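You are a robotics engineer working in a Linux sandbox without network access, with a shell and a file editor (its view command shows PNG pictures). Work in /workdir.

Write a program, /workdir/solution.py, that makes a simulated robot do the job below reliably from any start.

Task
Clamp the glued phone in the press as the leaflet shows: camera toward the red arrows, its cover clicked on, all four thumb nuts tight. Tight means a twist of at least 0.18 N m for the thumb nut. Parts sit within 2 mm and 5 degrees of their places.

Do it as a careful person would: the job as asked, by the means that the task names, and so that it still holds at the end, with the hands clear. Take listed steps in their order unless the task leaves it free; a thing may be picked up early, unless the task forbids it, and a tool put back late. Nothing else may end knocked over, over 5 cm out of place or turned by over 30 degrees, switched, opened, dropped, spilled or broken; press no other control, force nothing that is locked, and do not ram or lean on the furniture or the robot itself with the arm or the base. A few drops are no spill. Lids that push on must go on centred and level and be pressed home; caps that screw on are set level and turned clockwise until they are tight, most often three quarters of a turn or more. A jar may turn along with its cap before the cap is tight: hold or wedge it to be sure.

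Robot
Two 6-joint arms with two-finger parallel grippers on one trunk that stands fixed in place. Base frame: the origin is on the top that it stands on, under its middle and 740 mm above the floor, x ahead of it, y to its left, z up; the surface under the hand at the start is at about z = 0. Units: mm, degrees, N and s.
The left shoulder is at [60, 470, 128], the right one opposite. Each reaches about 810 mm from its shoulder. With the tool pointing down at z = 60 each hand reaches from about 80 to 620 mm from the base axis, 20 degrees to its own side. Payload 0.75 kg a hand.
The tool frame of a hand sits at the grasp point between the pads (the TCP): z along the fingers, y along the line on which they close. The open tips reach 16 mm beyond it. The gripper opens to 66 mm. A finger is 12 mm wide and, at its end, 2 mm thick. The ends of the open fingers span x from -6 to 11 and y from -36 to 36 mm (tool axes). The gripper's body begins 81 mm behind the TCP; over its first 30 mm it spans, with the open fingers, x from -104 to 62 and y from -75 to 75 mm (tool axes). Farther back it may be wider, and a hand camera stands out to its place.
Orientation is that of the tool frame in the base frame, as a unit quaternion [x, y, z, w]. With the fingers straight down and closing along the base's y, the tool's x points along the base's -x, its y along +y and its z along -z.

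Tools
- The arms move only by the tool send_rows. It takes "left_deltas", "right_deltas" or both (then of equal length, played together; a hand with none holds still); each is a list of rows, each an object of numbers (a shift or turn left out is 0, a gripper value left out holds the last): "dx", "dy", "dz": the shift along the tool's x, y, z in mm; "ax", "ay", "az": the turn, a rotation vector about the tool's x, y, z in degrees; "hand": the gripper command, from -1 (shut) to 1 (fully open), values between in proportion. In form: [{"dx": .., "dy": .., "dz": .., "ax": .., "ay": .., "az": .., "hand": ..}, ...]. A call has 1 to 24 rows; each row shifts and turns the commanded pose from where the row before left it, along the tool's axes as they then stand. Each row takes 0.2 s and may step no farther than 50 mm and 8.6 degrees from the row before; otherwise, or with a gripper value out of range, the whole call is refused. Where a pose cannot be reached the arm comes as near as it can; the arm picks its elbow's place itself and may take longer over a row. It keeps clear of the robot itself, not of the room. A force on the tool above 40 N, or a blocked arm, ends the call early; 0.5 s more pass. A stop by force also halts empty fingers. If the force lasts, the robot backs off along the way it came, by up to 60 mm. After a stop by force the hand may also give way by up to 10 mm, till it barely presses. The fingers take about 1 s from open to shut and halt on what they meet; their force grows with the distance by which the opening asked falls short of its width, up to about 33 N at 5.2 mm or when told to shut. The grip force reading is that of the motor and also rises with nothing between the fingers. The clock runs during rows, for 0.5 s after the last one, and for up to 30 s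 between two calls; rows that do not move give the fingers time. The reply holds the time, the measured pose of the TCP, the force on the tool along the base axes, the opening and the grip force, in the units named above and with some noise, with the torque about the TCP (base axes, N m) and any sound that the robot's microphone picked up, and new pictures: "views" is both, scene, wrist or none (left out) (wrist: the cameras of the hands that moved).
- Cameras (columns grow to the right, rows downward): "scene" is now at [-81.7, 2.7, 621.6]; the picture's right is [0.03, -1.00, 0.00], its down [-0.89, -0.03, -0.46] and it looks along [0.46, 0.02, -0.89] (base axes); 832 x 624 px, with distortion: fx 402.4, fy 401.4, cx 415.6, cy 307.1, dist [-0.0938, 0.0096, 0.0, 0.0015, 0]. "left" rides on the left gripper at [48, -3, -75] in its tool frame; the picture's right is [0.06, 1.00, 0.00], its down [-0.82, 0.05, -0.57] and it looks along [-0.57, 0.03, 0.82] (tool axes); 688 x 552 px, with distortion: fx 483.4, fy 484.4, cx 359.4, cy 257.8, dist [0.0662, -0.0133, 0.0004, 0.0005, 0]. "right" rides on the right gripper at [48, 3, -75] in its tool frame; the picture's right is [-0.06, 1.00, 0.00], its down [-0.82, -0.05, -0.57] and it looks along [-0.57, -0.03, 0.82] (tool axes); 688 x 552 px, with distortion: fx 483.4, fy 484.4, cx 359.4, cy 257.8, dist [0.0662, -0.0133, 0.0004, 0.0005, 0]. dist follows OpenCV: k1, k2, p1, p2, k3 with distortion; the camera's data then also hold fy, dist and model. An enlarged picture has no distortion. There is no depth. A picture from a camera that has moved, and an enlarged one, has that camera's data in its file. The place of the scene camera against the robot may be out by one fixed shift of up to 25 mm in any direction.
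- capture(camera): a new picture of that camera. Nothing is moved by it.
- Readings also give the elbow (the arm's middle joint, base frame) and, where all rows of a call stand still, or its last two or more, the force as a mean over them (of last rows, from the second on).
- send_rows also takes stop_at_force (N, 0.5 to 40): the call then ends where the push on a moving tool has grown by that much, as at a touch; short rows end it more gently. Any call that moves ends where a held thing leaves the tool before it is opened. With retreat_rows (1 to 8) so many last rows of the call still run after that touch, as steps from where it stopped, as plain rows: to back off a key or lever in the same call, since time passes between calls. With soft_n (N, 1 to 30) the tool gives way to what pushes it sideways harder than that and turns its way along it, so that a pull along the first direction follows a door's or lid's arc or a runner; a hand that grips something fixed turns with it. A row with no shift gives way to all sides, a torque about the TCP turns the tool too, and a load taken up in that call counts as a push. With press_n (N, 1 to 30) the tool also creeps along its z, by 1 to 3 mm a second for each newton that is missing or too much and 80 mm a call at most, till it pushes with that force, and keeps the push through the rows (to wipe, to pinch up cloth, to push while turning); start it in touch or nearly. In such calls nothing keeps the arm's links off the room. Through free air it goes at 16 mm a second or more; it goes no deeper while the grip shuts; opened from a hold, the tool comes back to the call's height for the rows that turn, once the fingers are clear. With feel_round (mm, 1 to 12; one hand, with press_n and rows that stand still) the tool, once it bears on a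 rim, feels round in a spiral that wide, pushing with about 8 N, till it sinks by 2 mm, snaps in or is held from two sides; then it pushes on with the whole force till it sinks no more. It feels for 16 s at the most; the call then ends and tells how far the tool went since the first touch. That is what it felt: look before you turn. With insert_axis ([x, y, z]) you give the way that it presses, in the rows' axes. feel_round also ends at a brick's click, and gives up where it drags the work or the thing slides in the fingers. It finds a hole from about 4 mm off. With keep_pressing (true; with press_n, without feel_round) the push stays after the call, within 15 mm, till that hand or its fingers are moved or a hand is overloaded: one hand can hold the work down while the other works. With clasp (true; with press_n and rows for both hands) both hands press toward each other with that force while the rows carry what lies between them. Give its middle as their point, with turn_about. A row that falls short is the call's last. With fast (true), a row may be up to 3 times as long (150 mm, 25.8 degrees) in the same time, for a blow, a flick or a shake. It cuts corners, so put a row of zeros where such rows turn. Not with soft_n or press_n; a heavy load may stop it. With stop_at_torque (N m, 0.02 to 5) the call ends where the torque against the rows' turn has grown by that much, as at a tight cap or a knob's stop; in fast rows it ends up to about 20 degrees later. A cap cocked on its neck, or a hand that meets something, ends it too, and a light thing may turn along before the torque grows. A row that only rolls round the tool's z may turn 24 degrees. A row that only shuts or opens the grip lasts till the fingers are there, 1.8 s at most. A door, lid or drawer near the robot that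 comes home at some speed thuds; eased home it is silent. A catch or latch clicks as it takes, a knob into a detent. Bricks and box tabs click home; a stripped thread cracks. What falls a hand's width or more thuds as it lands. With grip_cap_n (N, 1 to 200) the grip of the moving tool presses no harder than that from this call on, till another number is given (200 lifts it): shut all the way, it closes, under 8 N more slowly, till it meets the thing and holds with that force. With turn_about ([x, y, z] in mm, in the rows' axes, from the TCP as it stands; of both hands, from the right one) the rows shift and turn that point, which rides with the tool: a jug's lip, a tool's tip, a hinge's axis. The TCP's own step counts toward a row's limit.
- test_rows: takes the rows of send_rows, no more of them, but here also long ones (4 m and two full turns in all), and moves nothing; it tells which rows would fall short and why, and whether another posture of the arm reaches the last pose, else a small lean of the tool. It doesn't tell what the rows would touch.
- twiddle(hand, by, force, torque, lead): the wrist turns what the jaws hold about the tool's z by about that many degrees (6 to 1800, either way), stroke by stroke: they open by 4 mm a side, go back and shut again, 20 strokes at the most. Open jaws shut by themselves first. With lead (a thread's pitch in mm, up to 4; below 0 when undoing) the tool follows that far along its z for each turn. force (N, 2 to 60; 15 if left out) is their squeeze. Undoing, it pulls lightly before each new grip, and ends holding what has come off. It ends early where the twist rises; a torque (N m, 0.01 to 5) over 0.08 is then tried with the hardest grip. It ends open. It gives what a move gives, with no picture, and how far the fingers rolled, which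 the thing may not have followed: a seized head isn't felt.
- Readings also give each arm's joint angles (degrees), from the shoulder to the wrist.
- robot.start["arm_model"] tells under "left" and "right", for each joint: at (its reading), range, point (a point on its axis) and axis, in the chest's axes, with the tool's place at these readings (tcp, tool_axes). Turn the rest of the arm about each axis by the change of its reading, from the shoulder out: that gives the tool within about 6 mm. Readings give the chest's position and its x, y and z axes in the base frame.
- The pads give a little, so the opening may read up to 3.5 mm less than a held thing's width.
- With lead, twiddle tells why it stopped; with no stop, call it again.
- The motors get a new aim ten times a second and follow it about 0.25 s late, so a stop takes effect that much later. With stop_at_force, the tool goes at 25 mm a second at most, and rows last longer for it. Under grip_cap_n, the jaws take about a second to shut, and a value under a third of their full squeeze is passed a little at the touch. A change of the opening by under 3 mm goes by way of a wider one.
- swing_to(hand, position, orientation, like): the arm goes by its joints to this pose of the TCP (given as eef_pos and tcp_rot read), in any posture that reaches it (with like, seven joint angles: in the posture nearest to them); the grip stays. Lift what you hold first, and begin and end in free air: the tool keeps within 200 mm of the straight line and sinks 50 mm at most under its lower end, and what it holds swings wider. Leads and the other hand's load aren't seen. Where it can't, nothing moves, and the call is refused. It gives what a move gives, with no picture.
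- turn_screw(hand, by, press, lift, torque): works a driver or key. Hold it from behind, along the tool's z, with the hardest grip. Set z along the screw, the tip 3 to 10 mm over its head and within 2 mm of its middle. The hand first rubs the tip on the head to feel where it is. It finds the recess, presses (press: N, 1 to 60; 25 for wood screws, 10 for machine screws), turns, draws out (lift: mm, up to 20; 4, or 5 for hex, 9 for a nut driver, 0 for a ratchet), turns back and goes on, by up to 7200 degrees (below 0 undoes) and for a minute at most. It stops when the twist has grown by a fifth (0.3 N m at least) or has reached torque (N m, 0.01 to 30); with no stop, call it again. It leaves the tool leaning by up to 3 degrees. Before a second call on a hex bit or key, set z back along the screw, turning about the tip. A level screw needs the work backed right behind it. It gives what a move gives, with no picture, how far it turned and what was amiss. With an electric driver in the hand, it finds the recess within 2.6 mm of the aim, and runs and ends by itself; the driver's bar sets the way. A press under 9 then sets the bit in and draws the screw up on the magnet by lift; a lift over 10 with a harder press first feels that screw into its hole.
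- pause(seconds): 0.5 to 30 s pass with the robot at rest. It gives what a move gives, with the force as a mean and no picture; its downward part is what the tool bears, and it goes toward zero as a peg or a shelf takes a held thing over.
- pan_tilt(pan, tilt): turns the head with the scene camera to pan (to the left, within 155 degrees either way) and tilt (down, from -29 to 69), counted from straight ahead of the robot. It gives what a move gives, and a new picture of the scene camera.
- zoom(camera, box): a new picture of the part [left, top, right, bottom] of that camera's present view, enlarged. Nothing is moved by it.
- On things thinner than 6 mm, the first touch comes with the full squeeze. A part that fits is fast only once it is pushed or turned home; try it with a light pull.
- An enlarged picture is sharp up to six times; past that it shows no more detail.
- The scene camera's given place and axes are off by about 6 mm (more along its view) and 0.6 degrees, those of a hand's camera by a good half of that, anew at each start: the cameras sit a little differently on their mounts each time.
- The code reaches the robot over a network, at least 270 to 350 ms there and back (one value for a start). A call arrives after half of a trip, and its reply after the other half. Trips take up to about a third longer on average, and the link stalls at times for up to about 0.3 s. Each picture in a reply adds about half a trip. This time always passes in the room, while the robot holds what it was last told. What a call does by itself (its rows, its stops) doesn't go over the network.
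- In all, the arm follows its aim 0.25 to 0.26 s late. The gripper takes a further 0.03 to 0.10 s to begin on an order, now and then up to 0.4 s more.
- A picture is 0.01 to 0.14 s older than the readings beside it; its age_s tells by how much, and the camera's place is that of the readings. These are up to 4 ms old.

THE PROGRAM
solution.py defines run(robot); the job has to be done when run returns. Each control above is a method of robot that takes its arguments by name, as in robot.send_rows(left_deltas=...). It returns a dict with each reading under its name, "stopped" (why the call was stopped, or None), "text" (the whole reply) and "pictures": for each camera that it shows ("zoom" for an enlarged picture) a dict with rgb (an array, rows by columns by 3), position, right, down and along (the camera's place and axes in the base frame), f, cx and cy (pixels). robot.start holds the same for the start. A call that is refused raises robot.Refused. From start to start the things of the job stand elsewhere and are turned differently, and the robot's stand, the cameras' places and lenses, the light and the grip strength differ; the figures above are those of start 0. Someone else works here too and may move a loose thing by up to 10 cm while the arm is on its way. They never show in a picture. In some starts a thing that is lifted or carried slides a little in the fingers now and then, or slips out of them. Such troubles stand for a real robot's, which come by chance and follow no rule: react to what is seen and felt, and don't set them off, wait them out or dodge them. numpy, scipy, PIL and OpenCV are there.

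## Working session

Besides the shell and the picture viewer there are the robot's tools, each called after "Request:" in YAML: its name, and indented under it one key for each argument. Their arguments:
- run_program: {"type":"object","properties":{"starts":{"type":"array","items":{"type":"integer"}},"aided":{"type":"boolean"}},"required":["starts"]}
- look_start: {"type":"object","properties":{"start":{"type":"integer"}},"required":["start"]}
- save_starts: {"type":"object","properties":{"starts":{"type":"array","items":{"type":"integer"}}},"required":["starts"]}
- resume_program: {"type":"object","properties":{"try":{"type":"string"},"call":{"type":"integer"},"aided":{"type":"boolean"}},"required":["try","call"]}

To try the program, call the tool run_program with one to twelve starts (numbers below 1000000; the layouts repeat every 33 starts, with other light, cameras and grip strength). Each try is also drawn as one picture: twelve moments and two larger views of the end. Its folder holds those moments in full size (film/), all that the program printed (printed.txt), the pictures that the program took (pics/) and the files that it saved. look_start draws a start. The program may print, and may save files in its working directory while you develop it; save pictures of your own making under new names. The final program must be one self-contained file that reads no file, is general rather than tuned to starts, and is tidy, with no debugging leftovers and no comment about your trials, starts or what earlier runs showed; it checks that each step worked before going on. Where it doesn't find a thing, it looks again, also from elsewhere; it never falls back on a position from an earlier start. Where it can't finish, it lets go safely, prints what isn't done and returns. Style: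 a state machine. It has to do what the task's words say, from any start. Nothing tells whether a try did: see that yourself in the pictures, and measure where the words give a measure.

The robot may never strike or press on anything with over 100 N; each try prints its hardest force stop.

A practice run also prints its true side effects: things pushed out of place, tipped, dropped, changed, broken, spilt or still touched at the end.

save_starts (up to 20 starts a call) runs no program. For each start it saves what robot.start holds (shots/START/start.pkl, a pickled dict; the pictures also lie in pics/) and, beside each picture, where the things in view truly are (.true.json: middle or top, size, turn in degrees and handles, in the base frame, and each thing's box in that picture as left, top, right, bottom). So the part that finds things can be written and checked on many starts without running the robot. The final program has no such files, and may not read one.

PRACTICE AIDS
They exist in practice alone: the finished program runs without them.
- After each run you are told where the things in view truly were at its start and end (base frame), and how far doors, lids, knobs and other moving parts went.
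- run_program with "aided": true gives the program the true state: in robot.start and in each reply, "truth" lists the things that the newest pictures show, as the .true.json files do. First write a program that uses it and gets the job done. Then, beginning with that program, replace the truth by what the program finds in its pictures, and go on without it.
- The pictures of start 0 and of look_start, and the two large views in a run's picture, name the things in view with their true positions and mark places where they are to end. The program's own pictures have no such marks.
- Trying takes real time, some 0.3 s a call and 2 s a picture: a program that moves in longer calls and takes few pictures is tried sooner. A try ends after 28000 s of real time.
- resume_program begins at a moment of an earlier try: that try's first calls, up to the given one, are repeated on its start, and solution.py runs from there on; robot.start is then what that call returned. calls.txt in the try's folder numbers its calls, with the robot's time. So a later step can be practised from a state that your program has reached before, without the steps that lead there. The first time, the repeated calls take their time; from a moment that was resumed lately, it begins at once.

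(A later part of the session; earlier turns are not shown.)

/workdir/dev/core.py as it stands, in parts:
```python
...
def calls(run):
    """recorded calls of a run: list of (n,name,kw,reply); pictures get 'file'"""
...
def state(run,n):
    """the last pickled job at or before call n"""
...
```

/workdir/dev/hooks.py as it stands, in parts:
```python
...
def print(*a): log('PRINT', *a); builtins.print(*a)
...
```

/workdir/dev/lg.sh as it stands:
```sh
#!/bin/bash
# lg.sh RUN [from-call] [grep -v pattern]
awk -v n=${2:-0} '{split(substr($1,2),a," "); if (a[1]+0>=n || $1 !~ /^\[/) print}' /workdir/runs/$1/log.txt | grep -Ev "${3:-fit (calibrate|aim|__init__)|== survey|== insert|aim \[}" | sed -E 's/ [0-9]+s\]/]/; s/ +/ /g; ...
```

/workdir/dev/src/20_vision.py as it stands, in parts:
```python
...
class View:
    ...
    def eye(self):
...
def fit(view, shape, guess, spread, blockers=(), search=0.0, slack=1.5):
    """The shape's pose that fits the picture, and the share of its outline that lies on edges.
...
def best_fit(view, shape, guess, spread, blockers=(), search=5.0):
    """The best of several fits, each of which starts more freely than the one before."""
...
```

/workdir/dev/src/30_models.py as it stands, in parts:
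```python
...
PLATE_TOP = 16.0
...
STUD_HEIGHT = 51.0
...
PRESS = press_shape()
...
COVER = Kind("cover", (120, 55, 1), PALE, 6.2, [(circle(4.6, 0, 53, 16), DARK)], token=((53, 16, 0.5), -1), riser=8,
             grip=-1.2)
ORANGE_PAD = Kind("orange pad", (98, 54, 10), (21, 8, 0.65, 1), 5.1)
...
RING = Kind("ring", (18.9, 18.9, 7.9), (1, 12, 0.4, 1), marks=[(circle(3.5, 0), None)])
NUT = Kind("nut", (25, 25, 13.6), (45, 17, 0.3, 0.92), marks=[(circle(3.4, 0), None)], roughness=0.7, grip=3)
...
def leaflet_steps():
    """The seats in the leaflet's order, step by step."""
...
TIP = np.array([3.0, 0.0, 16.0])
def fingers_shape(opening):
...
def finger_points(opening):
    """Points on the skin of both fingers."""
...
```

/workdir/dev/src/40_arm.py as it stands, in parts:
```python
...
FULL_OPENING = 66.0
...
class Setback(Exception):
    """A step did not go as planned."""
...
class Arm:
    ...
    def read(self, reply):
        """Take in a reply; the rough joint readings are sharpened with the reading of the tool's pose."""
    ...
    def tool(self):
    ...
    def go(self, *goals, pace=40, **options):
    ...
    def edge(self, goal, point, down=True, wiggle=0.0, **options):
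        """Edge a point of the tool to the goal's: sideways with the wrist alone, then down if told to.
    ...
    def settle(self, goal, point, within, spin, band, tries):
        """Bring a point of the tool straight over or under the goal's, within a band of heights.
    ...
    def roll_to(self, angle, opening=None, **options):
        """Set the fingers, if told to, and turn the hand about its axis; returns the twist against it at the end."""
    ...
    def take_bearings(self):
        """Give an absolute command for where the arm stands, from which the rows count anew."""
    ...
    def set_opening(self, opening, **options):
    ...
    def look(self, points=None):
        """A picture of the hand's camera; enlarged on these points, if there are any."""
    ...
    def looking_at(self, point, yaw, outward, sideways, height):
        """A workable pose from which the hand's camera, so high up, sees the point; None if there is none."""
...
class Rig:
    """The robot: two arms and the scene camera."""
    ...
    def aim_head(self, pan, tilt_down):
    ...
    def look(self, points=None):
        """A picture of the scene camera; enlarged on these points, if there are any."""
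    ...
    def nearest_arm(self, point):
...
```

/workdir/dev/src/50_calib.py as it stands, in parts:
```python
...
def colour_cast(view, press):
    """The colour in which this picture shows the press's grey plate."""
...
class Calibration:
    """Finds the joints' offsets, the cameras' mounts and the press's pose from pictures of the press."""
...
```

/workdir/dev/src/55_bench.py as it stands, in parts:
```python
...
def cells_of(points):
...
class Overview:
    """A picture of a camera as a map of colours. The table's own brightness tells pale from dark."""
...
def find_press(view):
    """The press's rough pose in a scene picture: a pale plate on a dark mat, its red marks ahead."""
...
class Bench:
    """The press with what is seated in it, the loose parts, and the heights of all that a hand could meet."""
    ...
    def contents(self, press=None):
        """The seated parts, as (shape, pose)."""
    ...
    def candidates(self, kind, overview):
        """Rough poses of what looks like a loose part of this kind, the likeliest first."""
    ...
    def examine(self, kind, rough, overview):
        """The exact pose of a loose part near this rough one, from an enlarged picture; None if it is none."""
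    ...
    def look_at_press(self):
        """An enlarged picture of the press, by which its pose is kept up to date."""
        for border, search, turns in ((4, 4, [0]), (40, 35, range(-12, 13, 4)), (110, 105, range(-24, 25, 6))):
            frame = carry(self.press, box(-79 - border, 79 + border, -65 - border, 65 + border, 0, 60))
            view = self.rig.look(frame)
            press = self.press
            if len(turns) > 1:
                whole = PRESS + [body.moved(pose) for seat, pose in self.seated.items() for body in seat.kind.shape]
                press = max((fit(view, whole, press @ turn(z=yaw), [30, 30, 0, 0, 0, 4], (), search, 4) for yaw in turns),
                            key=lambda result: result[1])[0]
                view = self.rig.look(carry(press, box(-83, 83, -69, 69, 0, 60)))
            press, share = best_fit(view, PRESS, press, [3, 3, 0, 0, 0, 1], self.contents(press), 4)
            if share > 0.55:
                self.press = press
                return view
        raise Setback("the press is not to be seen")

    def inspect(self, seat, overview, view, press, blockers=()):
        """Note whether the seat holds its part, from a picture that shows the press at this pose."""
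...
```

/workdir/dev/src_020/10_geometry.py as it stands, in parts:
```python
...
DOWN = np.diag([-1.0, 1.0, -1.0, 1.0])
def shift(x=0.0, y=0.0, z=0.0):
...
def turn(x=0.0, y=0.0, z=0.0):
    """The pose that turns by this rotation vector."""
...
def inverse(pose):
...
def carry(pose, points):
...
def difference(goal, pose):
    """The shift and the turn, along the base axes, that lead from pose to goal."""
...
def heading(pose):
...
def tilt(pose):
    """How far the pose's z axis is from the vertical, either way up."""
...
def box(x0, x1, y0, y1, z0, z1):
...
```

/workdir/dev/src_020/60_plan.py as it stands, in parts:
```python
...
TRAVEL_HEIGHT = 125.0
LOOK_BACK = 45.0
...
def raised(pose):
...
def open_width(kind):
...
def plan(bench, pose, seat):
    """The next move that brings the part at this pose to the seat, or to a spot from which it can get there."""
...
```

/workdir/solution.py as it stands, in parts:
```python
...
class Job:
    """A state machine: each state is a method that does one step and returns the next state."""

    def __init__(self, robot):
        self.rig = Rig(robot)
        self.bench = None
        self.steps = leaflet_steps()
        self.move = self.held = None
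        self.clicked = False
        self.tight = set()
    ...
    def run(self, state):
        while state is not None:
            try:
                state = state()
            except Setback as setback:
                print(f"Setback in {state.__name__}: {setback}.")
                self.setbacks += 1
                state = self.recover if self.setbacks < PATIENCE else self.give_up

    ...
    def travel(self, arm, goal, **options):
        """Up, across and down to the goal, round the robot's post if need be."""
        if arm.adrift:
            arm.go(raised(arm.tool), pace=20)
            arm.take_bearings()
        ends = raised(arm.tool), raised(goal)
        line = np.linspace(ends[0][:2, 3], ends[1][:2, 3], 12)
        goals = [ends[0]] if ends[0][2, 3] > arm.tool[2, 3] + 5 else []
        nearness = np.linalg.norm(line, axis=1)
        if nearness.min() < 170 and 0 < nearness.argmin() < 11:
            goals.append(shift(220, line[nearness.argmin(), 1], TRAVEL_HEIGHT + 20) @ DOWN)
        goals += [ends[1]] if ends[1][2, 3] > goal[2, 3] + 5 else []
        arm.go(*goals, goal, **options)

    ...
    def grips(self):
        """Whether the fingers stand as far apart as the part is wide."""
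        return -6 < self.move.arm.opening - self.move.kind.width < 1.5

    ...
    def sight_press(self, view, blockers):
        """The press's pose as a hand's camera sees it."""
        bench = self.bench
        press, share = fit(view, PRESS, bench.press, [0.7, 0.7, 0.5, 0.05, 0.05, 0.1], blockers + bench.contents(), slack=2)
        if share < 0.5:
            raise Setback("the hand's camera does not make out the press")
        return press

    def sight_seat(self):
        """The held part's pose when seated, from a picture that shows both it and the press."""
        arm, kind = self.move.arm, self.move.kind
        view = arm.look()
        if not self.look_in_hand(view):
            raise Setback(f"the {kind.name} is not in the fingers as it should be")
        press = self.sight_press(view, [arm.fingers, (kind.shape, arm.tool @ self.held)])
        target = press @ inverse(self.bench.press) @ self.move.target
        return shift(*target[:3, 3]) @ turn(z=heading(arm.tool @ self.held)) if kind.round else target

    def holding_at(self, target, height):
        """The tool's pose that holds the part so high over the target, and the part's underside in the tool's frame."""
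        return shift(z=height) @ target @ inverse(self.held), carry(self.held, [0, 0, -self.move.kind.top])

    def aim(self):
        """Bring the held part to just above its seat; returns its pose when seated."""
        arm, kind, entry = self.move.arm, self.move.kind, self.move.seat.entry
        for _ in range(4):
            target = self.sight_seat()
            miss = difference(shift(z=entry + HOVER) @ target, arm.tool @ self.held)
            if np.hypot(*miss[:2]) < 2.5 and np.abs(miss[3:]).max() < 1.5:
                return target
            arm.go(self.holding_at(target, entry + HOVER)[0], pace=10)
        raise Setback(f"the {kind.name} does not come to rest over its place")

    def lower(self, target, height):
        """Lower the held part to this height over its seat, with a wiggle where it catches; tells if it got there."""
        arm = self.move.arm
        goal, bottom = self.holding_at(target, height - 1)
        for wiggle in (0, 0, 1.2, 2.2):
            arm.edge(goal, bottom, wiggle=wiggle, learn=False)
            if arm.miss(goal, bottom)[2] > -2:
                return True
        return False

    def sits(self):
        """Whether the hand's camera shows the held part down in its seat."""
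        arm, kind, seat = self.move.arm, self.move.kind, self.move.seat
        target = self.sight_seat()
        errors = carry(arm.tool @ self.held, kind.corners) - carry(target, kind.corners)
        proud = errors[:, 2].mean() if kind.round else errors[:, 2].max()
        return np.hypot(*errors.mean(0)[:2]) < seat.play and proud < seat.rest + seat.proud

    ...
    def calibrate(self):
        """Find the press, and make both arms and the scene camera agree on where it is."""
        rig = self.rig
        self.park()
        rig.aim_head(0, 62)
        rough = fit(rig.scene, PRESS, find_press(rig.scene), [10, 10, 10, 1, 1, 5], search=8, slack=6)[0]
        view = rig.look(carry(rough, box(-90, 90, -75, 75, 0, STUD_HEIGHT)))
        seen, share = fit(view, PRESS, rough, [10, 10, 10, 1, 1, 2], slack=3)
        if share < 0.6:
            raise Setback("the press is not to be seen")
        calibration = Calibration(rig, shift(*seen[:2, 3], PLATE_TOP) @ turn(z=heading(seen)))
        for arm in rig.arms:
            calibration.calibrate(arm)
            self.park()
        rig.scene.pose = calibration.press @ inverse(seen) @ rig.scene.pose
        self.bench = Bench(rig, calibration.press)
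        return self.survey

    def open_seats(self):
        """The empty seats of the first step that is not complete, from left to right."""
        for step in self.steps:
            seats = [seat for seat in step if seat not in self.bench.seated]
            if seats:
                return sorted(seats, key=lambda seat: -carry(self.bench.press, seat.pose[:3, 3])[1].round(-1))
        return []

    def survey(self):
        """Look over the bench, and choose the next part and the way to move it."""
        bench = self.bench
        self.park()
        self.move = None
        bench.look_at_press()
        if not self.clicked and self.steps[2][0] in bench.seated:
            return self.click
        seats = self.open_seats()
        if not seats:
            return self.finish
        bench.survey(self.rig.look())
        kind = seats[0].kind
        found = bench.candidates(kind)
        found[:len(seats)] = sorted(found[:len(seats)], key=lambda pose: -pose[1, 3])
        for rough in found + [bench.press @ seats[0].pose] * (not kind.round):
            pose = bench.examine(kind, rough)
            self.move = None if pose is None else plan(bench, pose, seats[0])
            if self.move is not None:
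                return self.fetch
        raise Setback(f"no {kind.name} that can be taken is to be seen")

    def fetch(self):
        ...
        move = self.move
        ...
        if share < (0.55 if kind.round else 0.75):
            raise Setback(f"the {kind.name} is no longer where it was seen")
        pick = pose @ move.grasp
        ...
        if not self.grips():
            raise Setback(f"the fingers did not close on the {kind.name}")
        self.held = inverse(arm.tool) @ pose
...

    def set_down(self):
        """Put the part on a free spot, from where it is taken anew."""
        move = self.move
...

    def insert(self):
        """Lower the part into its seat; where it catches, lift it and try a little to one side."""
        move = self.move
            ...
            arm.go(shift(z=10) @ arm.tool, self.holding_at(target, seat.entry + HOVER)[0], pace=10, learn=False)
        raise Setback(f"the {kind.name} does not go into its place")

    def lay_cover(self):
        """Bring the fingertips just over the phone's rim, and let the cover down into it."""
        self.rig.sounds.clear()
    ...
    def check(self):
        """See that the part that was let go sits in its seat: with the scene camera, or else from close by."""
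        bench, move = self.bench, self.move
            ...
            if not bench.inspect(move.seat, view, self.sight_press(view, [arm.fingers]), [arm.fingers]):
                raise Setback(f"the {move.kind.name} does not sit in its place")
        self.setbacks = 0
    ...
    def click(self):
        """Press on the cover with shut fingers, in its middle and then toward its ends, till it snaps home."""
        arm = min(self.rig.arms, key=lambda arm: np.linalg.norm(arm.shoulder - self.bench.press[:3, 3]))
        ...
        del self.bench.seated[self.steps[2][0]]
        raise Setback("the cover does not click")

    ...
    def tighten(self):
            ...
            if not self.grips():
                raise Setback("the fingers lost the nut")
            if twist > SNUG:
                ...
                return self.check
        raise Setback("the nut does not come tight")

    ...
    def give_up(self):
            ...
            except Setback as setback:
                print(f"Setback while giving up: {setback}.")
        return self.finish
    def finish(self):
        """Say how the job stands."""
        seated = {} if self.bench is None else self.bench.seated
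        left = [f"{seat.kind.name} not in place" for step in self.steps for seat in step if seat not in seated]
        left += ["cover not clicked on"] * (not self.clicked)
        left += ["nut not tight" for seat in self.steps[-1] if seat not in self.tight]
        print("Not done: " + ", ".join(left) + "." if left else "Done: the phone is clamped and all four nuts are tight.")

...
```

```bash
cd /workdir && dev/lg.sh 020_start5 622 'fit |== survey' | head -34; echo; dev/lg.sh 017_start2 303 'fit |== survey' | head -30; for r in 020_start0 020_start5 020_start12 017_start0 017_start12 017_start2; do dev/lg.sh $r 0 'fit ' | grep -A1 "== insert" | grep -v '^--' | paste - - | sed -E 's/.*insert ([a-z ]+) (left|right).*lean ([0-9]+).*look_in_hand (True|False)? ?\[([^]]*)\].*/\1 \2 \3 : \5/' | tr '\n' '|'; echo; done
```

```text
[622] == fetch bar right from [375.56 -147.24 10.02] t0 to [279.79 32.66 45.90] lean 0 cost 1.6 seat
[626] edge [-0.39 0.57 2.31 -0.25] tilt [0.06 -0.05] {'down': np.False_}
[626] settle [-0.39 0.57 0.31 -0.25]
[627] edge [-1.36 -1.20 -1.67 -0.05] tilt [-0.47 0.23] 
[628] edge [-0.58 -0.11 1.78 -0.05] tilt [-0.11 -0.08] 
[629] set_opening 0 -> 20.9
[630] == insert bar right from [375.56 -147.24 10.02] t0 to [279.79 32.66 45.90] lean 0 cost 1.6 seat
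[632] look_in_hand True [0.91 1.30 -3.03 0.23 0.36 0.18] w 20.9 est [282.18 30.10 95.25] TRUE [280.0, 26.0, 96.0] yaw -90.0 tilt 1
[632] sight_seat off [-0.53 -0.44 -0.40 0.01 0.05 0.10] part in seat [2.92 -2.12 49.75 0.84 -0.50 -0.38]
[634] look_in_hand True [0.79 1.29 -3.00 0.30 0.42 0.19] w 20.9 est [282.35 32.10 86.01] TRUE [280.0, 28.0, 87.0] yaw -90.0 tilt 0
[634] sight_seat off [-0.46 -0.32 -0.32 0.01 0.04 0.11] part in seat [3.01 -0.24 40.43 0.22 -0.16 -0.14]
[636] look_in_hand True [0.79 1.28 -2.98 0.43 0.40 0.19] w 20.9 est [282.25 32.47 86.13] TRUE [280.0, 29.0, 87.0] yaw -90.0 tilt 0
[636] sight_seat off [-0.45 -0.35 -0.28 0.01 0.04 0.12] part in seat [2.91 0.16 40.51 0.29 -0.31 -0.12]
[638] look_in_hand True [0.73 1.27 -2.92 0.52 0.40 0.18] w 20.9 est [281.19 32.69 86.06] TRUE [279.0, 29.0, 87.0] yaw -90.0 tilt 0
[638] sight_seat off [-0.28 -0.55 -0.55 0.01 0.04 0.13] part in seat [1.69 0.57 40.71 0.24 -0.07 -0.13]
[639] edge [0.99 1.02 2.68 0.14] tilt [0.27 -0.38] {'down': np.True_}
[640] edge [0.90 1.20 4.20 -0.18] tilt [0.40 -0.44] {'down': np.False_}
[641] edge [-0.47 -0.11 6.49 -0.18] tilt [-0.07 0.03] {'down': np.False_}
[643] edge [-1.35 -2.57 -0.75 0.14] tilt [-0.73 0.27] {'down': np.False_}
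[643] settle [-1.35 -2.57 -2.25 0.14]
[644] edge [1.79 0.43 0.01 0.06] tilt [0.08 -0.37] w0
[644] lower True at [-37.05 -0.95 48.34]
[645] edge [1.63 -0.86 -0.53 0.06] tilt [-0.00 -0.26] w0
[645] lower True at [-36.88 0.33 28.88]
[646] look_in_hand True [0.61 1.30 -2.82 0.22 0.08 0.26] w 20.9 est [280.28 32.91 44.22] TRUE [278.0, 29.0, 46.0] yaw -90.0 tilt 1
[646] sight_seat off [-0.14 -0.62 -0.72 -0.01 0.03 -0.02] part in seat [0.63 0.87 -0.96 0.41 0.54 -0.02]
[646] sits True
[647] set_opening 33 -> 32.8
[648] == check bar right from [375.56 -147.24 10.02] t0 to [279.79 32.66 45.90] lean 0 cost 1.6 seat
[650] inspect bar [0.23 0.58 0.03] TRUE [278.0, 29.0, 46.0] yaw -90.0 tilt 0 press [314.85 33.02] 0.49
[653] == fetch ring left from [462.54 28.62 9.75] t0 to [279.45 80.63 54.95] lean 12 cost 2.2 seat
[656] settle [-0.27 0.31 -0.83 0.18]
[657] edge [0.65 -0.42 1.08 -0.07] tilt [0.29 0.36] 
[658] set_opening 0 -> 17.7

[303] edge [-0.12 -1.62 -5.35 -0.02] tilt [-0.23 0.04] w0
[304] edge [-0.18 -1.76 -5.30 -0.02] tilt [-0.30 0.07] w0
[305] edge [-0.24 -1.78 -5.27 0.07] tilt [-0.57 0.29] w1.2
[306] edge [-0.41 -1.57 -5.19 -0.15] tilt [-0.81 0.53] w2.2
[306] lower False at [-33.88 0.50 54.55]
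[308] look_in_hand [2.83 0.61 -0.68 -0.05 1.78 0.65] w 20.9 est [276.08 25.14 81.04] TRUE [274.0, 25.0, 82.0] yaw -90.0 tilt 1
[308] sight_seat off [0.74 -1.07 0.24 0.63 0.44 0.10] part in seat [-1.39 0.70 34.90 -1.25 0.15 -0.15]
[308] aim [0.74 -1.07 0.24 0.63 0.44 0.10]
[309] edge [-0.66 -0.03 -0.35 0.04] tilt [1.35 0.23] {'down': np.True_}
[310] edge [0.81 1.98 3.38 0.03] tilt [1.84 -0.11] {'down': np.False_}
[311] edge [0.74 -0.24 3.76 -0.02] tilt [1.25 -0.12] {'down': np.False_}
[312] settle True [0.39 0.05 1.43 -0.08]
[313] edge [0.14 0.24 0.02 0.03] tilt [-0.14 -0.28] w0
[313] lower True at [-34.39 -1.32 49.12]
[314] edge [-0.30 -0.12 -8.49 0.07] tilt [-0.71 0.07] w0
[315] edge [-0.46 -0.30 -8.38 0.10] tilt [-1.08 0.26] w0
[316] edge [-0.59 -0.50 -8.39 0.16] tilt [-1.61 0.42] w1.2
[317] edge [0.13 0.40 0.28 0.21] tilt [-1.51 0.15] w2.2
[317] lower True at [-34.41 -1.60 28.86]
[318] look_in_hand [2.45 0.61 -0.81 0.40 4.10 0.66] w 20.9 est [276.55 25.89 45.24] TRUE [275.0, 25.0, 46.0] yaw -90.0 tilt 0
[318] sight_seat off [0.75 0.28 -0.21 -0.33 0.60 0.49] part in seat [-0.93 0.10 -0.45 0.19 -1.03 -0.45]
[319] set_opening 33 -> 32.9
[322] inspect bar [-0.49 0.14 0.00 0.00 0.00 -0.09] TRUE [275.0, 25.0, 46.0] yaw -90.0 tilt 0
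[324] == fetch ring left from [111.43 -110.29 3.65] t0 to [276.69 73.51 54.95] lean 12 cost 1.9 seat
[329] edge [-0.46 1.71 3.00 0.12] tilt [0.45 0.21] {'down': np.False_}
[330] edge [0.71 1.32 3.31 -0.28] tilt [0.34 -0.17] {'down': np.False_}
[331] edge [-0.05 0.92 3.57 -0.18] tilt [0.21 0.09] {'down': np.False_}
[331] settle True [-0.05 0.92 1.57 -0.18]
[332] edge [0.91 -0.74 0.87 0.08] tilt [0.22 0.13] 
[333] set_opening 0 -> 16.9
green pad left 0 : -0.30 -0.40 0.21 0.37 0.49 0.01|phone left 0 : -0.33 -0.45 -0.60 -0.22 0.30 -0.09|cover left 0 : -0.96 -0.46 -0.39 -0.34 -0.12 -0.07|orange pad left 0 : -0.55 -0.44 -1.55 0.16 -0.56 -0.06|sleeve right 0 : -1.75 -1.07 -3.39 0.06 0.46 -0.59|sleeve right 0 : -0.42 -1.09 -0.41 0.18 0.44 0.31|sleeve right 0 : 0.12 -1.09 -0.66 0.29 -0.19 0.16|sleeve right 0 : -0.49 -1.10 -0.82 0.48 0.26 -0.00|bar right 0 : 1.43 -1.06 -2.20 0.00 0.41 0.07|bar right 0 : 0.55 -1.07 -1.24 0.48 0.83 0.15|ring right 0 : -1.01 -1.09 -1.07 0.48 1.39 -0.11|ring left 0 : 0.85 -0.41 -1.65 -0.27 -0.35 -0.18|ring right 0 : 0.24 -1.06 -1.47 0.64 0.32 -0.30|ring right 0 : -1.54 -1.08 -1.66 0.15 -1.14 -0.44|nut left 0 : 1.70 -0.39 -3.46 0.38 0.15 0.02|
green pad left 0 : 0.22 0.42 -0.83 0.31 0.10 -0.16|phone left 0 : 0.16 0.37 0.15 -0.10 0.06 -0.11|cover left 0 : 0.17 0.38 0.55 -0.30 -0.20 -0.14|orange pad left 0 : -1.33 0.40 -0.80 -0.21 -0.46 -0.13|sleeve left 0 : -1.45 0.40 -1.50 0.90 0.67 0.04|sleeve left 12 : -0.16 0.48 -0.45 -0.34 0.65 0.10|sleeve right 0 : -0.25 1.27 -0.98 -0.10 0.37 0.40|sleeve right 0 : 0.34 1.29 -1.63 -0.51 0.54 0.36|sleeve right 0 : -0.09 1.31 -1.88 -0.51 -0.46 0.40|sleeve right 0 : -1.77 1.29 -3.13 -0.48 -0.25 0.18|bar right 12 : 0.67 1.27 -0.56 0.72 0.56 0.27|bar right 0 : 1.71 1.41 -2.99 0.26 0.58 0.40|bar right 0 : 0.91 1.30 -3.03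 0.23 0.36 0.18|ring left 12 : -0.91 0.41 -1.28 -0.69 0.75 -0.11|ring left 0 : -0.39 0.43 -0.47 -0.93 -0.27 -0.21|ring right 0 : -0.37 1.35 -0.75 0.57 -0.00 0.20|ring right 0 : -0.22 1.31 -1.27 0.03 -0.77 -0.01|nut left 0 : 0.83 0.47 -2.73 -0.37 -0.07 0.08|
green pad left 0 : 0.04 -0.16 -1.22 0.06 0.35 -0.16|phone left 0 : -1.03 -0.21 -1.49 0.12 0.13 -0.04|cover left 0 : 0.23 -0.24 -0.15 0.55 0.15 -0.37|orange pad left 0 : -0.88 -0.19 -1.19 -1.05 0.24 -0.09|sleeve left 0 : 0.68 -0.17 -1.76 -0.10 0.49 0.35|sleeve left 0 : 1.45 -0.16 -1.74 -0.48 -0.19 0.39|sleeve right 12 : -1.40 -1.52 0.04 -0.54 0.94 -0.19|sleeve right 0 : 0.09 -1.54 -2.25 -0.57 -0.03 -0.06|bar right 24 : -1.38 -1.53 -0.05 0.19 -0.39 -0.06|bar right 12 : -0.82 -1.50 -0.09 -0.46 0.13 -0.06|ring left 0 : -0.18 -0.17 -1.38 -0.92 -0.20 -0.37|ring left 0 : 0.30 -0.18 -1.46 -0.21 -0.49 0.04|ring left 0 : 0.95 -0.19 -2.06 -0.53 -0.19 -0.03|ring right 0 : -0.69 -1.55 -0.73 -0.44 -0.49 -0.10|nut left 0 : 1.67 -0.11 -3.04 0.06 -0.30 -0.02|
green pad left 0 : -0.78 -0.56 -0.75 0.02 0.19 0.12|phone left 0 : 0.04 -0.61 -1.21 -0.23 -0.07 0.06|cover left 0 : 0.16 -0.62 -0.58 -0.78 0.17 0.01|orange pad left 0 : 0.17 -0.60 -1.82 0.16 -0.51 -0.24|sleeve right 0 : -0.61 -1.21 -0.73 0.35 0.18 0.21|sleeve right 0 : -0.82 -1.21 -0.11 0.10 0.69 0.42|sleeve right 0 : -1.18 -1.20 -0.23 0.40 0.57 0.48|sleeve right 0 : -0.26 -1.14 0.17 -0.47 1.72 -0.30|
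green pad left 0 : -0.49 -0.28 -0.63 -0.13 0.47 0.17|phone left 0 : 0.30 -0.33 -0.65 0.02 0.00 -0.21|cover left 0 : 0.41 -0.34 0.29 -0.03 -0.26 -0.32|orange pad left 0 : 1.18 -0.30 -0.03 -0.99 0.04 -0.18|
green pad left 0 : -0.47 0.47 -2.42 -0.16 0.16 0.05|phone left 0 : 0.43 0.40 -0.47 -0.13 -0.07 -0.17|cover left 0 : -0.45 0.40 -0.50 -0.90 0.07 0.18|orange pad left 0 : -0.08 0.42 -1.38 0.46 -0.39 -0.08|sleeve left 12 : -1.00 0.48 -1.34 0.08 1.10 -0.17|sleeve left 0 : -0.82 0.46 -1.90 -0.07 -0.47 0.12|sleeve right 12 : -1.11 0.53 -1.24 0.35 1.04 -0.30|sleeve right 0 : 1.15 0.58 0.25 0.04 0.59 -0.30|bar right 12 : 2.00 0.60 -0.24 -0.38 0.19 0.69|bar right 0 : 2.93 0.60 -0.24 -0.16 0.88 0.39|ring left 12 : -0.67 0.45 -1.56 -0.52 0.12 0.17|ring left 0 : -0.60 0.44 -2.16 -0.50 -0.23 -0.12|ring right 12 : -0.30 0.54 1.39 -0.47 -9.43 0.81|
```

View /workdir/runs/020_start0/film.png

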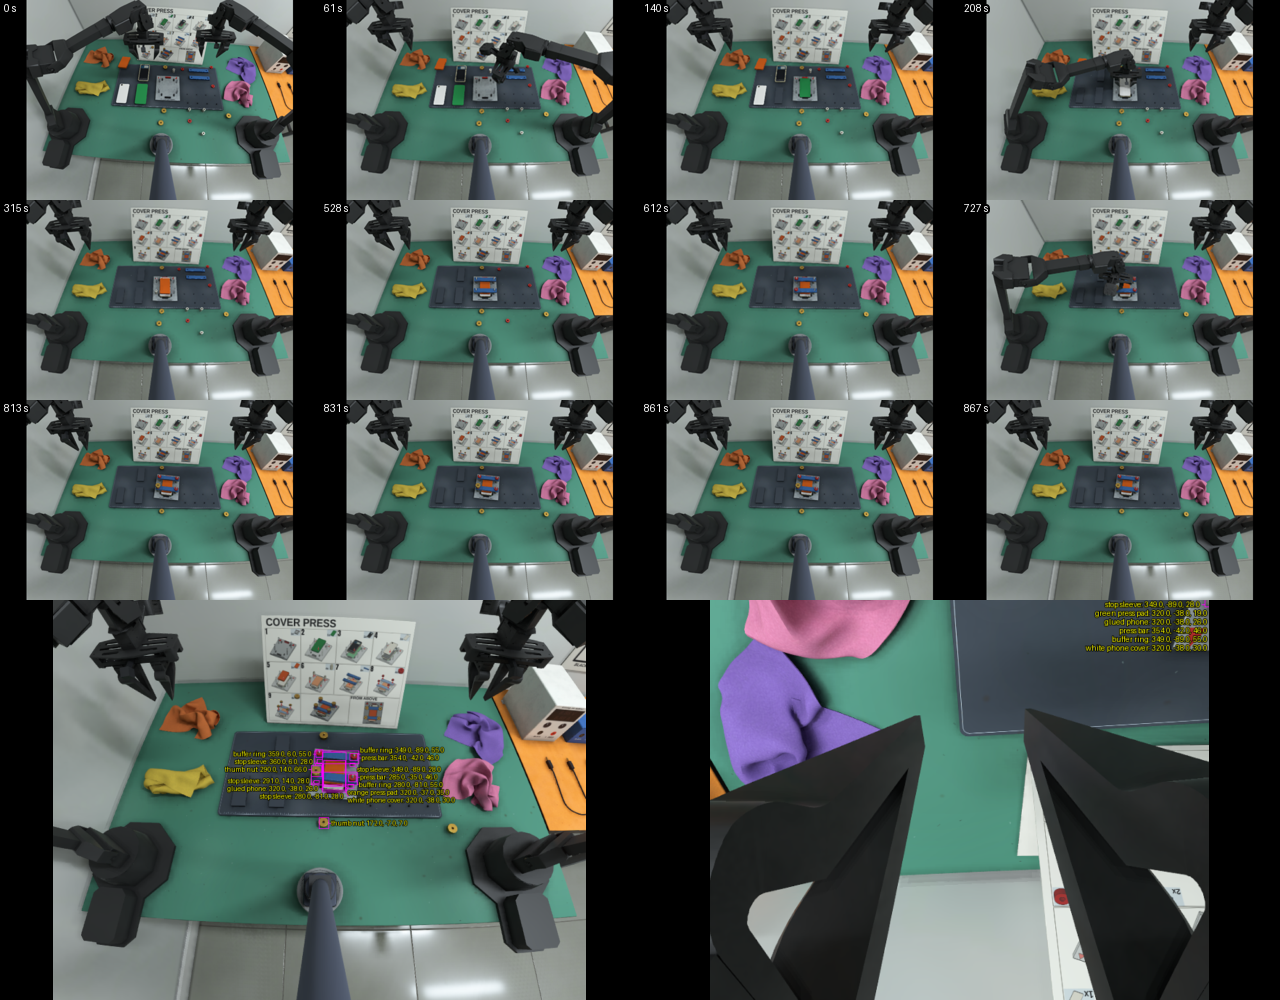

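```bash
cd /workdir && cat > tmp/v2.py <<'E'
exec(open('/workdir/dev/core.py').read())
for run,a,b in (('020_start5',644,648),('020_start5',506,511),('017_start2',316,320)):
    print(run)
    job=state(run,a)
    arm=job.rig.arms[1]
    for n,name,kw,r in calls('/workdir/runs/'+run):
        if a<=n<=b and isinstance(r,dict) and name=='send_rows' and 'right_deltas' in kw:
            arm.read(r); T=inverse(job.bench.press)@arm.tool; P=carry(T,finger_points(arm.opening))
            print(n,'tip',carry(T,TIP),'low',P[:,2].min().round(1),'tilt',T[:2,2]*57.3,'w',arm.opening,'F',r['right_wrist_force'])
E
python3 tmp/v2.py
```

```text
020_start5
644 tip [-35.85  -0.19  44.50] low 44.3 tilt [-0.93  0.33] w 20.9 F [1.3, 5.6, 6.5]
645 tip [-35.67   1.09  25.04] low 24.8 tilt [-0.82  0.41] w 20.9 F [7.5, 18.9, 14.1]
647 tip [-35.59   1.05  24.10] low 23.8 tilt [-0.69  0.45] w 32.8 F [5.9, 13.5, 9.8]
648 tip [-34.64   1.37  43.90] low 43.6 tilt [-0.75  0.79] w 33.2 F [3.7, 7.7, -5.9]
020_start5
506 tip [35.32  0.57 60.36] low 58.5 tilt [ 1.02 18.32] w 20.5 F [14.0, 20.7, -0.8]
507 tip [34.70  1.18 46.35] low 44.5 tilt [ 0.72 18.34] w 20.5 F [2.7, 4.2, 5.6]
508 tip [34.55  2.36 28.50] low 26.7 tilt [ 0.68 18.27] w 20.5 F [2.6, 3.9, 8.0]
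510 tip [35.15  2.19 26.77] low 24.8 tilt [ 0.85 18.39] w 32.8 F [4.7, 6.2, 7.0]
511 tip [34.41 -2.16 47.64] low 45.5 tilt [ 1.28 18.77] w 32.8 F [11.6, 19.1, -2.2]
017_start2
316 tip [-33.13   2.41  33.66] low 33.3 tilt [0.03 4.02] w 20.9 F [-6.0, -14.2, 8.1]
317 tip [-33.84   1.51  24.98] low 24.6 tilt [-0.24  3.93] w 20.9 F [-2.6, -6.7, 2.3]
319 tip [-35.04   2.16  24.73] low 24.2 tilt [-0.41  4.03] w 32.9 F [-0.3, -0.1, 5.0]
320 tip [-35.66  -0.05  41.81] low 41.3 tilt [-0.51  3.79] w 32.9 F [0.0, -0.6, -7.8]
```

```bash
cd /workdir
cat > dev/src/70_job.py <<'E'
# ---------------------------------------------------------------------------
# The job
# ---------------------------------------------------------------------------

HOVER = 15.0
PATIENCE = 45
AIMING_OFFSETS = [(0, 0), (0, 0), (0, 1.3), (0, -1.3), (1.3, 0), (-1.3, 0)]
SEARCH_POINTS = [(60, 230), (-170, 230), (-170, 0), (60, 0), (60, -230), (-170, -230)]
FIRM_GRIP, LIGHT_GRIP = 200, 14
STROKE = 160.0
# Twists as the wrist reads them, its own friction included: a nut that has come down, and one that is tight.
SNUG, TIGHT = 0.15, 0.42


def parking(arm):
    return shift(330, arm.sign * 310, 290) @ DOWN


class Job:
    """A state machine: each state is a method that does one step and returns the next state."""

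    def __init__(self, robot):
        self.rig = Rig(robot)
        self.bench = None
        self.steps = leaflet_steps()
        self.cover_seat, self.pad_seat = self.steps[2][0], self.steps[3][0]
        self.clicked, self.loose_nuts = False, list(self.steps[-1])
        self.move = self.held = None
        self.setbacks = self.corrections = 0

    def run(self, state):
        """Go from state to state, and give up when too many of them have brought no progress."""
        least, stalled = np.inf, 0
        while state is not None:
            if len(self.left_to_do()) < least:
                least, stalled, self.setbacks = len(self.left_to_do()), 0, 0
            stalled += 1
            try:
                state = self.give_up() if stalled == PATIENCE else state()
            except Setback as setback:
                print(f"Setback in {state.__name__}: {setback}.")
                self.setbacks += 1
                state = self.recover

    def left_to_do(self):
        seated = {} if self.bench is None else self.bench.seated
        left = [f"{seat.kind.name} not in place" for step in self.steps for seat in step if seat not in seated]
        return left + ["cover not clicked on"] * (not self.clicked) + ["nut not tight"] * len(self.loose_nuts)

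    def open_seats(self):
        """The empty seats of the first step that is not complete, from left to right."""
        for step in self.steps:
            seats = [seat for seat in step if seat not in self.bench.seated]
            if seats:
                return sorted(seats, key=lambda seat: -carry(self.bench.press, seat.pose[:3, 3])[1] + seat.pose[0, 3] / 4)
        return []

    def choose(self, overview):
        """Plan the move of a part that this overview shows to the next open seat; tells whether there is one."""
        bench, seats = self.bench, self.open_seats()
        kind = seats[0].kind
        found = bench.candidates(kind, overview)
        found[:len(seats)] = sorted(found[:len(seats)], key=lambda pose: -pose[1, 3])
        for rough in found + [bench.press @ seats[0].pose] * (not kind.round):
            pose = bench.examine(kind, rough, overview)
            if pose is not None and not (kind is NUT and bench.on_stud(pose)):
                self.move = plan(bench, pose, seats[0])
                if self.move is not None:
                    return True
        return False

    # -- Moving about ---------------------------------------------------------

    def travel(self, arm, goal, **options):
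        """Up, across and down to the goal, round the robot's post if need be."""
        if arm.adrift:
            arm.go(raised(arm.tool), pace=20)
            arm.take_bearings()
        ends = raised(arm.tool), raised(goal)
        line = np.linspace(ends[0][:2, 3], ends[1][:2, 3], 12)
        goals = [ends[0]] if ends[0][2, 3] > arm.tool[2, 3] + 5 else []
        nearness = np.linalg.norm(line, axis=1)
        if nearness.min() < 170 and 0 < nearness.argmin() < 11:
            goals.append(shift(220, line[nearness.argmin(), 1], TRAVEL_HEIGHT + 20) @ DOWN)
        goals += [ends[1]] if ends[1][2, 3] > goal[2, 3] + 5 else []
        arm.go(*goals, goal, **options)

    def park(self, but=None):
        for arm in self.rig.arms:
            if arm is not but and (arm.adrift or np.linalg.norm(difference(parking(arm), arm.tool)[:3]) > 30):
                self.travel(arm, parking(arm))

    # -- Working with a part --------------------------------------------------

    def grips(self):
        """Whether the fingers stand as far apart as the part is wide."""
        return -6 < self.move.arm.opening - self.move.kind.width < 1.5

    def take_hold(self):
        """Look at the part from close by, and close the fingers on it."""
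        move = self.move
        arm, kind = move.arm, move.kind
        self.park(but=arm)
        self.travel(arm, move.source @ move.grasp @ shift(z=-LOOK_BACK), opening=open_width(kind))
        free = 5 if tilt(move.source) else 0.5
        blockers = [arm.fingers] + self.bench.blockers(move.source)
        spread = [4, 4, 2 if kind.round else 5, free, free, 3]
        pose, share = best_fit(arm.look(), kind.shape, move.source, spread, blockers, 8)
        if share < (0.55 if kind.round else 0.75):
            raise Setback(f"the {kind.name} is no longer where it was seen")
        pick = pose @ move.grasp
        over = pick @ shift(z=-(kind.height - kind.grip + 5))
        arm.go(over, pace=20)
        arm.settle(over, TIP, 1.2, 3, 4, 4)
        if tilt(pick) > 20:
            arm.go(pick, pace=6, learn=False)
        for _ in range(3):
            miss = arm.miss(pick, TIP)
            if miss[2] < -0.9 or np.hypot(*miss[:2]) > 1.2:
                arm.edge(pick, TIP, learn=False)
        arm.set_opening(0, grip_cap_n=FIRM_GRIP)
        if not self.grips():
            self.bench.misgrasps.append(move.source @ move.grasp)
            raise Setback(f"the fingers did not close on the {kind.name}")
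        self.held = inverse(arm.tool) @ pose
        self.held[1, 3] = 0

    def let_go(self):
        arm = self.move.arm
        self.held = None
        arm.set_opening(max(open_width(self.move.kind), arm.opening))
        arm.go(arm.tool @ shift(z=-20), pace=10, learn=False)

    def put_down(self):
        """Put the held part on the move's target, and let go."""
        arm, target = self.move.arm, self.move.target
        self.travel(arm, self.holding_at(target, HOVER + 5)[0])
        self.look_in_hand(arm.look())
        arm.go(self.holding_at(target, 4)[0], pace=10)
        arm.go(self.holding_at(target, -1)[0], pace=4, learn=False)
        self.let_go()

    def free_hand(self):
        """Put back what is still held, unless the press holds it too, or back away with open fingers."""
        move = self.move
        if self.held is not None and self.grips() and not move.captive:
            if move.seat is not None:
                move.target, move.seat = way_back(self.bench, move), None
            self.put_down()
        elif move is not None and move.arm.tool[2, 3] < TRAVEL_HEIGHT + 60:
            self.let_go()
        self.held = None

    def look_in_hand(self, view):
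        """Measure how the part lies in the fingers, also if it has slid; tells whether it was made out."""
        arm, kind = self.move.arm, self.move.kind
        pose, view.pose = view.pose, arm.mount
        fingers = [(fingers_shape(arm.opening), np.eye(4))]
        turns = [0.2] * 3 if kind is NUT else [1, 2, 1.5]
        held, share = best_fit(view, kind.shape, self.held, [3, 0.7, 2, *turns], fingers)
        for pitch in (0, 12, -12) if share < 0.8 else ():
            slid, its_share = best_fit(view, kind.shape, self.held @ turn(y=pitch), [8, 0.7, 6, 1, 8, 2], fingers, 12)
            if its_share > share + 0.12:
                held, share = slid, its_share
        view.pose = pose
        if share < (0.5 if kind.round else 0.7) or not self.grips():
            return False
        self.held = held
        return True

    def sight_press(self, view, blockers):
        """The press's pose as a hand's camera sees it."""
        spread = [0.7, 0.7, 0.5, 0.05, 0.05, 0.1]
        press, share = fit(view, PRESS, self.bench.press, spread, blockers + self.bench.contents(), slack=2)
        if share < 0.5:
            raise Setback("the hand's camera does not make out the press")
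        return press

    def sight_seat(self):
        """The held part's pose when seated, from a picture that shows both it and the press."""
        arm, kind = self.move.arm, self.move.kind
        view = arm.look()
        if not self.look_in_hand(view):
            raise Setback(f"the {kind.name} is not in the fingers as it should be")
        press = self.sight_press(view, [arm.fingers, (kind.shape, arm.tool @ self.held)])
        target = press @ inverse(self.bench.press) @ self.move.target
        return shift(*target[:3, 3]) @ turn(z=heading(arm.tool @ self.held)) if kind.round else target

    def look_closely(self):
        """Bring the hand's camera over the move's seat; returns the pose of the part that sits there."""
        move = self.move
        arm, seat = move.arm, move.seat
        self.travel(arm, move.target @ move.grasp @ shift(z=-LOOK_BACK - seat.entry), opening=open_width(move.kind))
        overview = Overview(arm)
        press = self.sight_press(overview.view, [arm.fingers])
        if not self.bench.inspect(seat, overview, overview.view, press, [arm.fingers]):
            raise Setback(f"the {move.kind.name} does not sit in its place")
        return press @ self.bench.seated[seat]

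    def holding_at(self, target, height):
        """The tool's pose that holds the part so high over the target, and the part's underside in the tool's frame."""
        return shift(z=height) @ target @ inverse(self.held), carry(self.held, [0, 0, -self.move.kind.top])

    def aim(self):
        """Bring the held part to just above its seat; returns its pose when seated."""
        arm, kind, entry = self.move.arm, self.move.kind, self.move.seat.entry
        for _ in range(5):
            target = self.sight_seat()
            miss = difference(shift(z=entry + HOVER) @ target, arm.tool @ self.held)
            if np.hypot(*miss[:2]) < 3.2 and np.abs(miss[3:]).max() < 1.5:
                return target
            arm.go(self.holding_at(target, entry + HOVER)[0], pace=10)
        raise Setback(f"the {kind.name} does not come to rest over its place")

    def lower(self, target, height):
        """Lower the held part to this height over its seat, with a wiggle where it catches; tells if it got there."""
        arm = self.move.arm
        goal, bottom = self.holding_at(target, height - 1)
        for wiggle in (0, 0, 1.2, 2.2):
            arm.edge(goal, bottom, wiggle=wiggle, learn=False)
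            if arm.miss(goal, bottom)[2] > -2:
                return True
        return False

    def sits(self):
        """Whether the hand's camera shows the held part down in its seat."""
        arm, kind, seat = self.move.arm, self.move.kind, self.move.seat
        target = self.sight_seat()
        errors = carry(arm.tool @ self.held, kind.corners) - carry(target, kind.corners)
        proud = errors[:, 2].mean() if kind.round else errors[:, 2].max()
        return np.hypot(*errors.mean(0)[:2]) < seat.play and proud < seat.rest + seat.proud

    def draw_up(self):
        """Turn the nut on by small steps with a firm grip; tells whether it came tight."""
        arm = self.move.arm
        arm.set_opening(0, grip_cap_n=FIRM_GRIP)
        return any(arm.roll_to(arm.rolled + 2.5) >= TIGHT for _ in range(12))

    # -- States ---------------------------------------------------------------

    def calibrate(self):
        """Find the press, and make both arms and the scene camera agree on where it is."""
        rig = self.rig
        self.park()
        rig.aim_head((0, 12, -12)[self.setbacks % 3], 62)
        rough = fit(rig.scene, PRESS, find_press(rig.scene), [10, 10, 10, 1, 1, 5], search=8, slack=6)[0]
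        view = rig.look(carry(rough, box(-90, 90, -75, 75, 0, STUD_HEIGHT)))
        seen, share = fit(view, PRESS, rough, [10, 10, 10, 1, 1, 2], slack=3)
        if share < 0.6:
            raise Setback("the press is not to be seen")
        rig.white = rig.white * colour_cast(view, seen)
        calibration = Calibration(rig, shift(*seen[:2, 3], PLATE_TOP) @ turn(z=heading(seen)))
        for arm in rig.arms:
            calibration.calibrate(arm)
            self.park()
        rig.scene.pose = calibration.press @ inverse(seen) @ rig.scene.pose
        self.bench = Bench(rig, calibration.press)
        return self.survey

    def survey(self):
        """Look over the bench with the scene camera, and decide what comes next."""
        bench = self.bench
        self.park()
        view = bench.look_at_press()
        if self.move is not None and self.setbacks:
            for seat in self.open_seats():
                bench.inspect(seat, bench.overview, view, bench.press)
        self.move = None
        if self.cover_seat in bench.seated and not self.clicked:
            return self.click
        if self.pad_seat in bench.seated and self.corrections < 4 and bench.strayed(self.pad_seat, view):
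            return self.straighten
        if not self.open_seats():
            return self.tighten if self.loose_nuts else self.finish
        bench.survey()
        return self.fetch if self.setbacks % 3 < 2 and self.choose(bench.overview) else self.search

    def search(self):
        """Look for the next part with the hands' cameras: where it seems to lie, at the press, then all over."""
        bench, kind = self.bench, self.open_seats()[0].kind
        points = [pose[:3, 3] for pose in bench.candidates(kind, bench.overview)[:2] + [bench.press]]
        for point in points + [carry(bench.mat, [x, y, 0]) for x, y in SEARCH_POINTS]:
            arm = self.rig.nearest_arm(point)
            pose = arm.looking_at(point, 0, 0, 0, 200)
            if pose is not None and np.hypot(*pose[:2, 3]) > 150 and abs(pose[1, 3]) < 400:
                self.park(but=arm)
                self.travel(arm, pose, opening=FULL_OPENING)
                if self.choose(Overview(arm)):
                    return self.fetch
        raise Setback(f"no {kind.name} that can be taken is to be seen")

    def fetch(self):
        """Take the part and lift it."""
        bench, move = self.bench, self.move
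        self.take_hold()
        if move.kind is COVER:
            self.rig.sounds.clear()
        underside = carry(move.source, move.kind.corners * [1, 1, 0] - [0, 0, move.kind.top])
        if move.kind.riser and (underside[:, 2] - bench.ground[cells_of(underside)]).min() > move.kind.riser / 2:
            bench.risers.append(underside)
        move.arm.go(shift(z=15) @ move.arm.tool, pace=10)
        return self.set_down if move.seat is None else self.insert

    def set_down(self):
        """Put the part on a free spot, from where it is taken anew."""
        self.put_down()
        return self.survey

    def insert(self):
        """Lower the part into its seat; where it catches, lift it and try a little to one side."""
        move = self.move
        arm, kind, seat = move.arm, move.kind, move.seat
        self.travel(arm, self.holding_at(move.target, seat.entry + HOVER)[0])
        for offset in AIMING_OFFSETS:
            target = shift(*np.multiply(offset, kind is not ORANGE_PAD)) @ self.aim()
            arm.settle(*self.holding_at(target, seat.entry + 6), 0.7, 5 if kind.round else 0.35, 3, 5)
            if kind is COVER:
                return self.lay_cover
            move.captive = kind is NUT
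            heights = sorted({max(seat.entry - 6, seat.rest), seat.rest}, reverse=True)
            if (all(self.lower(target, height) for height in heights) and kind.round) or self.sits():
                self.let_go()
                return self.check
            move.captive = False
            arm.go(shift(z=10) @ arm.tool, self.holding_at(target, seat.entry + HOVER)[0], pace=10, learn=False)
        raise Setback(f"the {kind.name} does not go into its place")

    def lay_cover(self):
        """Bring the fingertips just over the phone's rim, and let the cover down into it."""
        self.move.arm.settle(*self.holding_at(self.sight_seat(), 4.5), 0.4, 0.25, 2, 12)
        self.let_go()
        return self.check

    def check(self):
        """See that the part that was let go sits in its seat: with the scene camera, or else from close by."""
        bench = self.bench
        self.park()
        view = bench.look_at_press()
        if not bench.inspect(self.move.seat, bench.overview, view, bench.press):
            self.look_closely()
        bench.undisturbed = None
        return self.survey

    def click(self):
        """Press on the cover with shut fingers, in its middle and then toward its ends, till it snaps home."""
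        arm = self.rig.nearest_arm(self.bench.press[:3, 3])
        for along, depth in ((0, 8), (40, 14), (-40, 14), (0, 25)):
            touch = self.bench.press @ shift(along, 0, 14) @ DOWN @ shift(*-TIP)
            self.travel(arm, shift(z=10) @ touch, opening=2)
            arm.edge(shift(z=-depth) @ touch, TIP, learn=False)
            arm.go(shift(z=20) @ touch, pace=10, learn=False)
            if any("snap" in sound or "click" in sound for sound in self.rig.sounds):
                self.clicked = True
                return self.survey
        del self.bench.seated[self.cover_seat]
        raise Setback("the cover does not click")

    def straighten(self):
        """Slide the orange pad, which nothing holds sideways, back to its place."""
        self.corrections += 1
        move = self.move = move_in_place(self.bench, self.pad_seat)
        self.take_hold()
        target = move.arm.tool @ self.held @ inverse(self.bench.seated[move.seat]) @ move.seat.pose
        move.arm.settle(*self.holding_at(target, 0), 0.4, 0.6, 3, 4)
        self.let_go()
        return self.survey

    def tighten(self):
        """Run a nut down stroke by stroke with a light grip, draw it up, and see that it is down on its ring."""
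        seat = self.loose_nuts.pop(0)
        self.loose_nuts.append(seat)
        move = self.move = move_in_place(self.bench, seat)
        arm, axis = move.arm, TIP * [0, 0, 1]
        place = self.look_closely()[:3, 3]
        lowest = PLATE_TOP + seat.pose[2, 3] - NUT.top - RING.height + 0.6
        goal = turn(z=heading(move.target @ move.grasp @ DOWN)) @ DOWN
        goal[:3, 3] = *place[:2], max(place[2] - NUT.top - 5.5, lowest + 3) + TIP[2]
        arm.go(shift(z=4) @ goal, pace=15)
        arm.settle(goal, axis, 1, 10, 1.5, 6)
        for stroke in range(12):
            if np.hypot(*arm.miss(goal, axis)[:2]) > 4 or carry(arm.tool, axis)[2] < lowest:
                raise Setback("the hand is out of place at the nut")
            arm.roll_to(-STROKE, open_width(NUT))
            twist = arm.roll_to(STROKE - 30, 0, grip_cap_n=LIGHT_GRIP, stop_at_torque=0.1)
            if not self.grips():
                raise Setback("the fingers lost the nut")
            if (twist > SNUG or arm.rolled < STROKE - 33 or stroke > 7) and self.draw_up():
                self.let_go()
                if self.look_closely()[2, 3] > PLATE_TOP + seat.pose[2, 3] + 3:
                    raise Setback("the nut is stuck above its ring")
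                self.loose_nuts.remove(seat)
                return self.survey
        raise Setback("the nut does not come tight")

    def recover(self):
        """Get the hand free, and begin afresh with what is to be seen."""
        self.free_hand()
        return self.calibrate if self.bench is None else self.survey

    def give_up(self):
        """Let go safely and take the hands away."""
        for step in (self.free_hand, self.free_hand, self.park):
            try:
                step()
            except Setback as setback:
                print(f"Setback while giving up: {setback}.")
        return self.finish

    def finish(self):
        """Say how the job stands."""
        left = self.left_to_do()
        if self.bench is not None and self.pad_seat in self.bench.seated and self.bench.offset(self.pad_seat) > 2:
            left.append("orange pad out of place")
        print(f"Not done: {', '.join(left)}." if left else "Done: the phone is clamped and all four nuts are tight.")


def run(robot):
    job = Job(robot)
    job.run(job.calibrate)
E
python3 - <<'E'
exec(open('/workdir/dev/ed.py').read())
S='/workdir/dev/src/'
print(open('/workdir/dev/ed.py').read())
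E
```

```text
def sub(p,*pairs):
    p='/workdir/dev/src/'+p; s=open(p).read()
    for a,b in pairs:
        assert a in s,(p,a)
        s=s.replace(a,b)
    open(p,'w').write(s)
def between(p,a,b,new):
    p='/workdir/dev/src/'+p; s=open(p).read(); i=s.index(a); j=s.index(b,i) if b else len(s)
    open(p,'w').write(s[:i]+new+s[j:])
```

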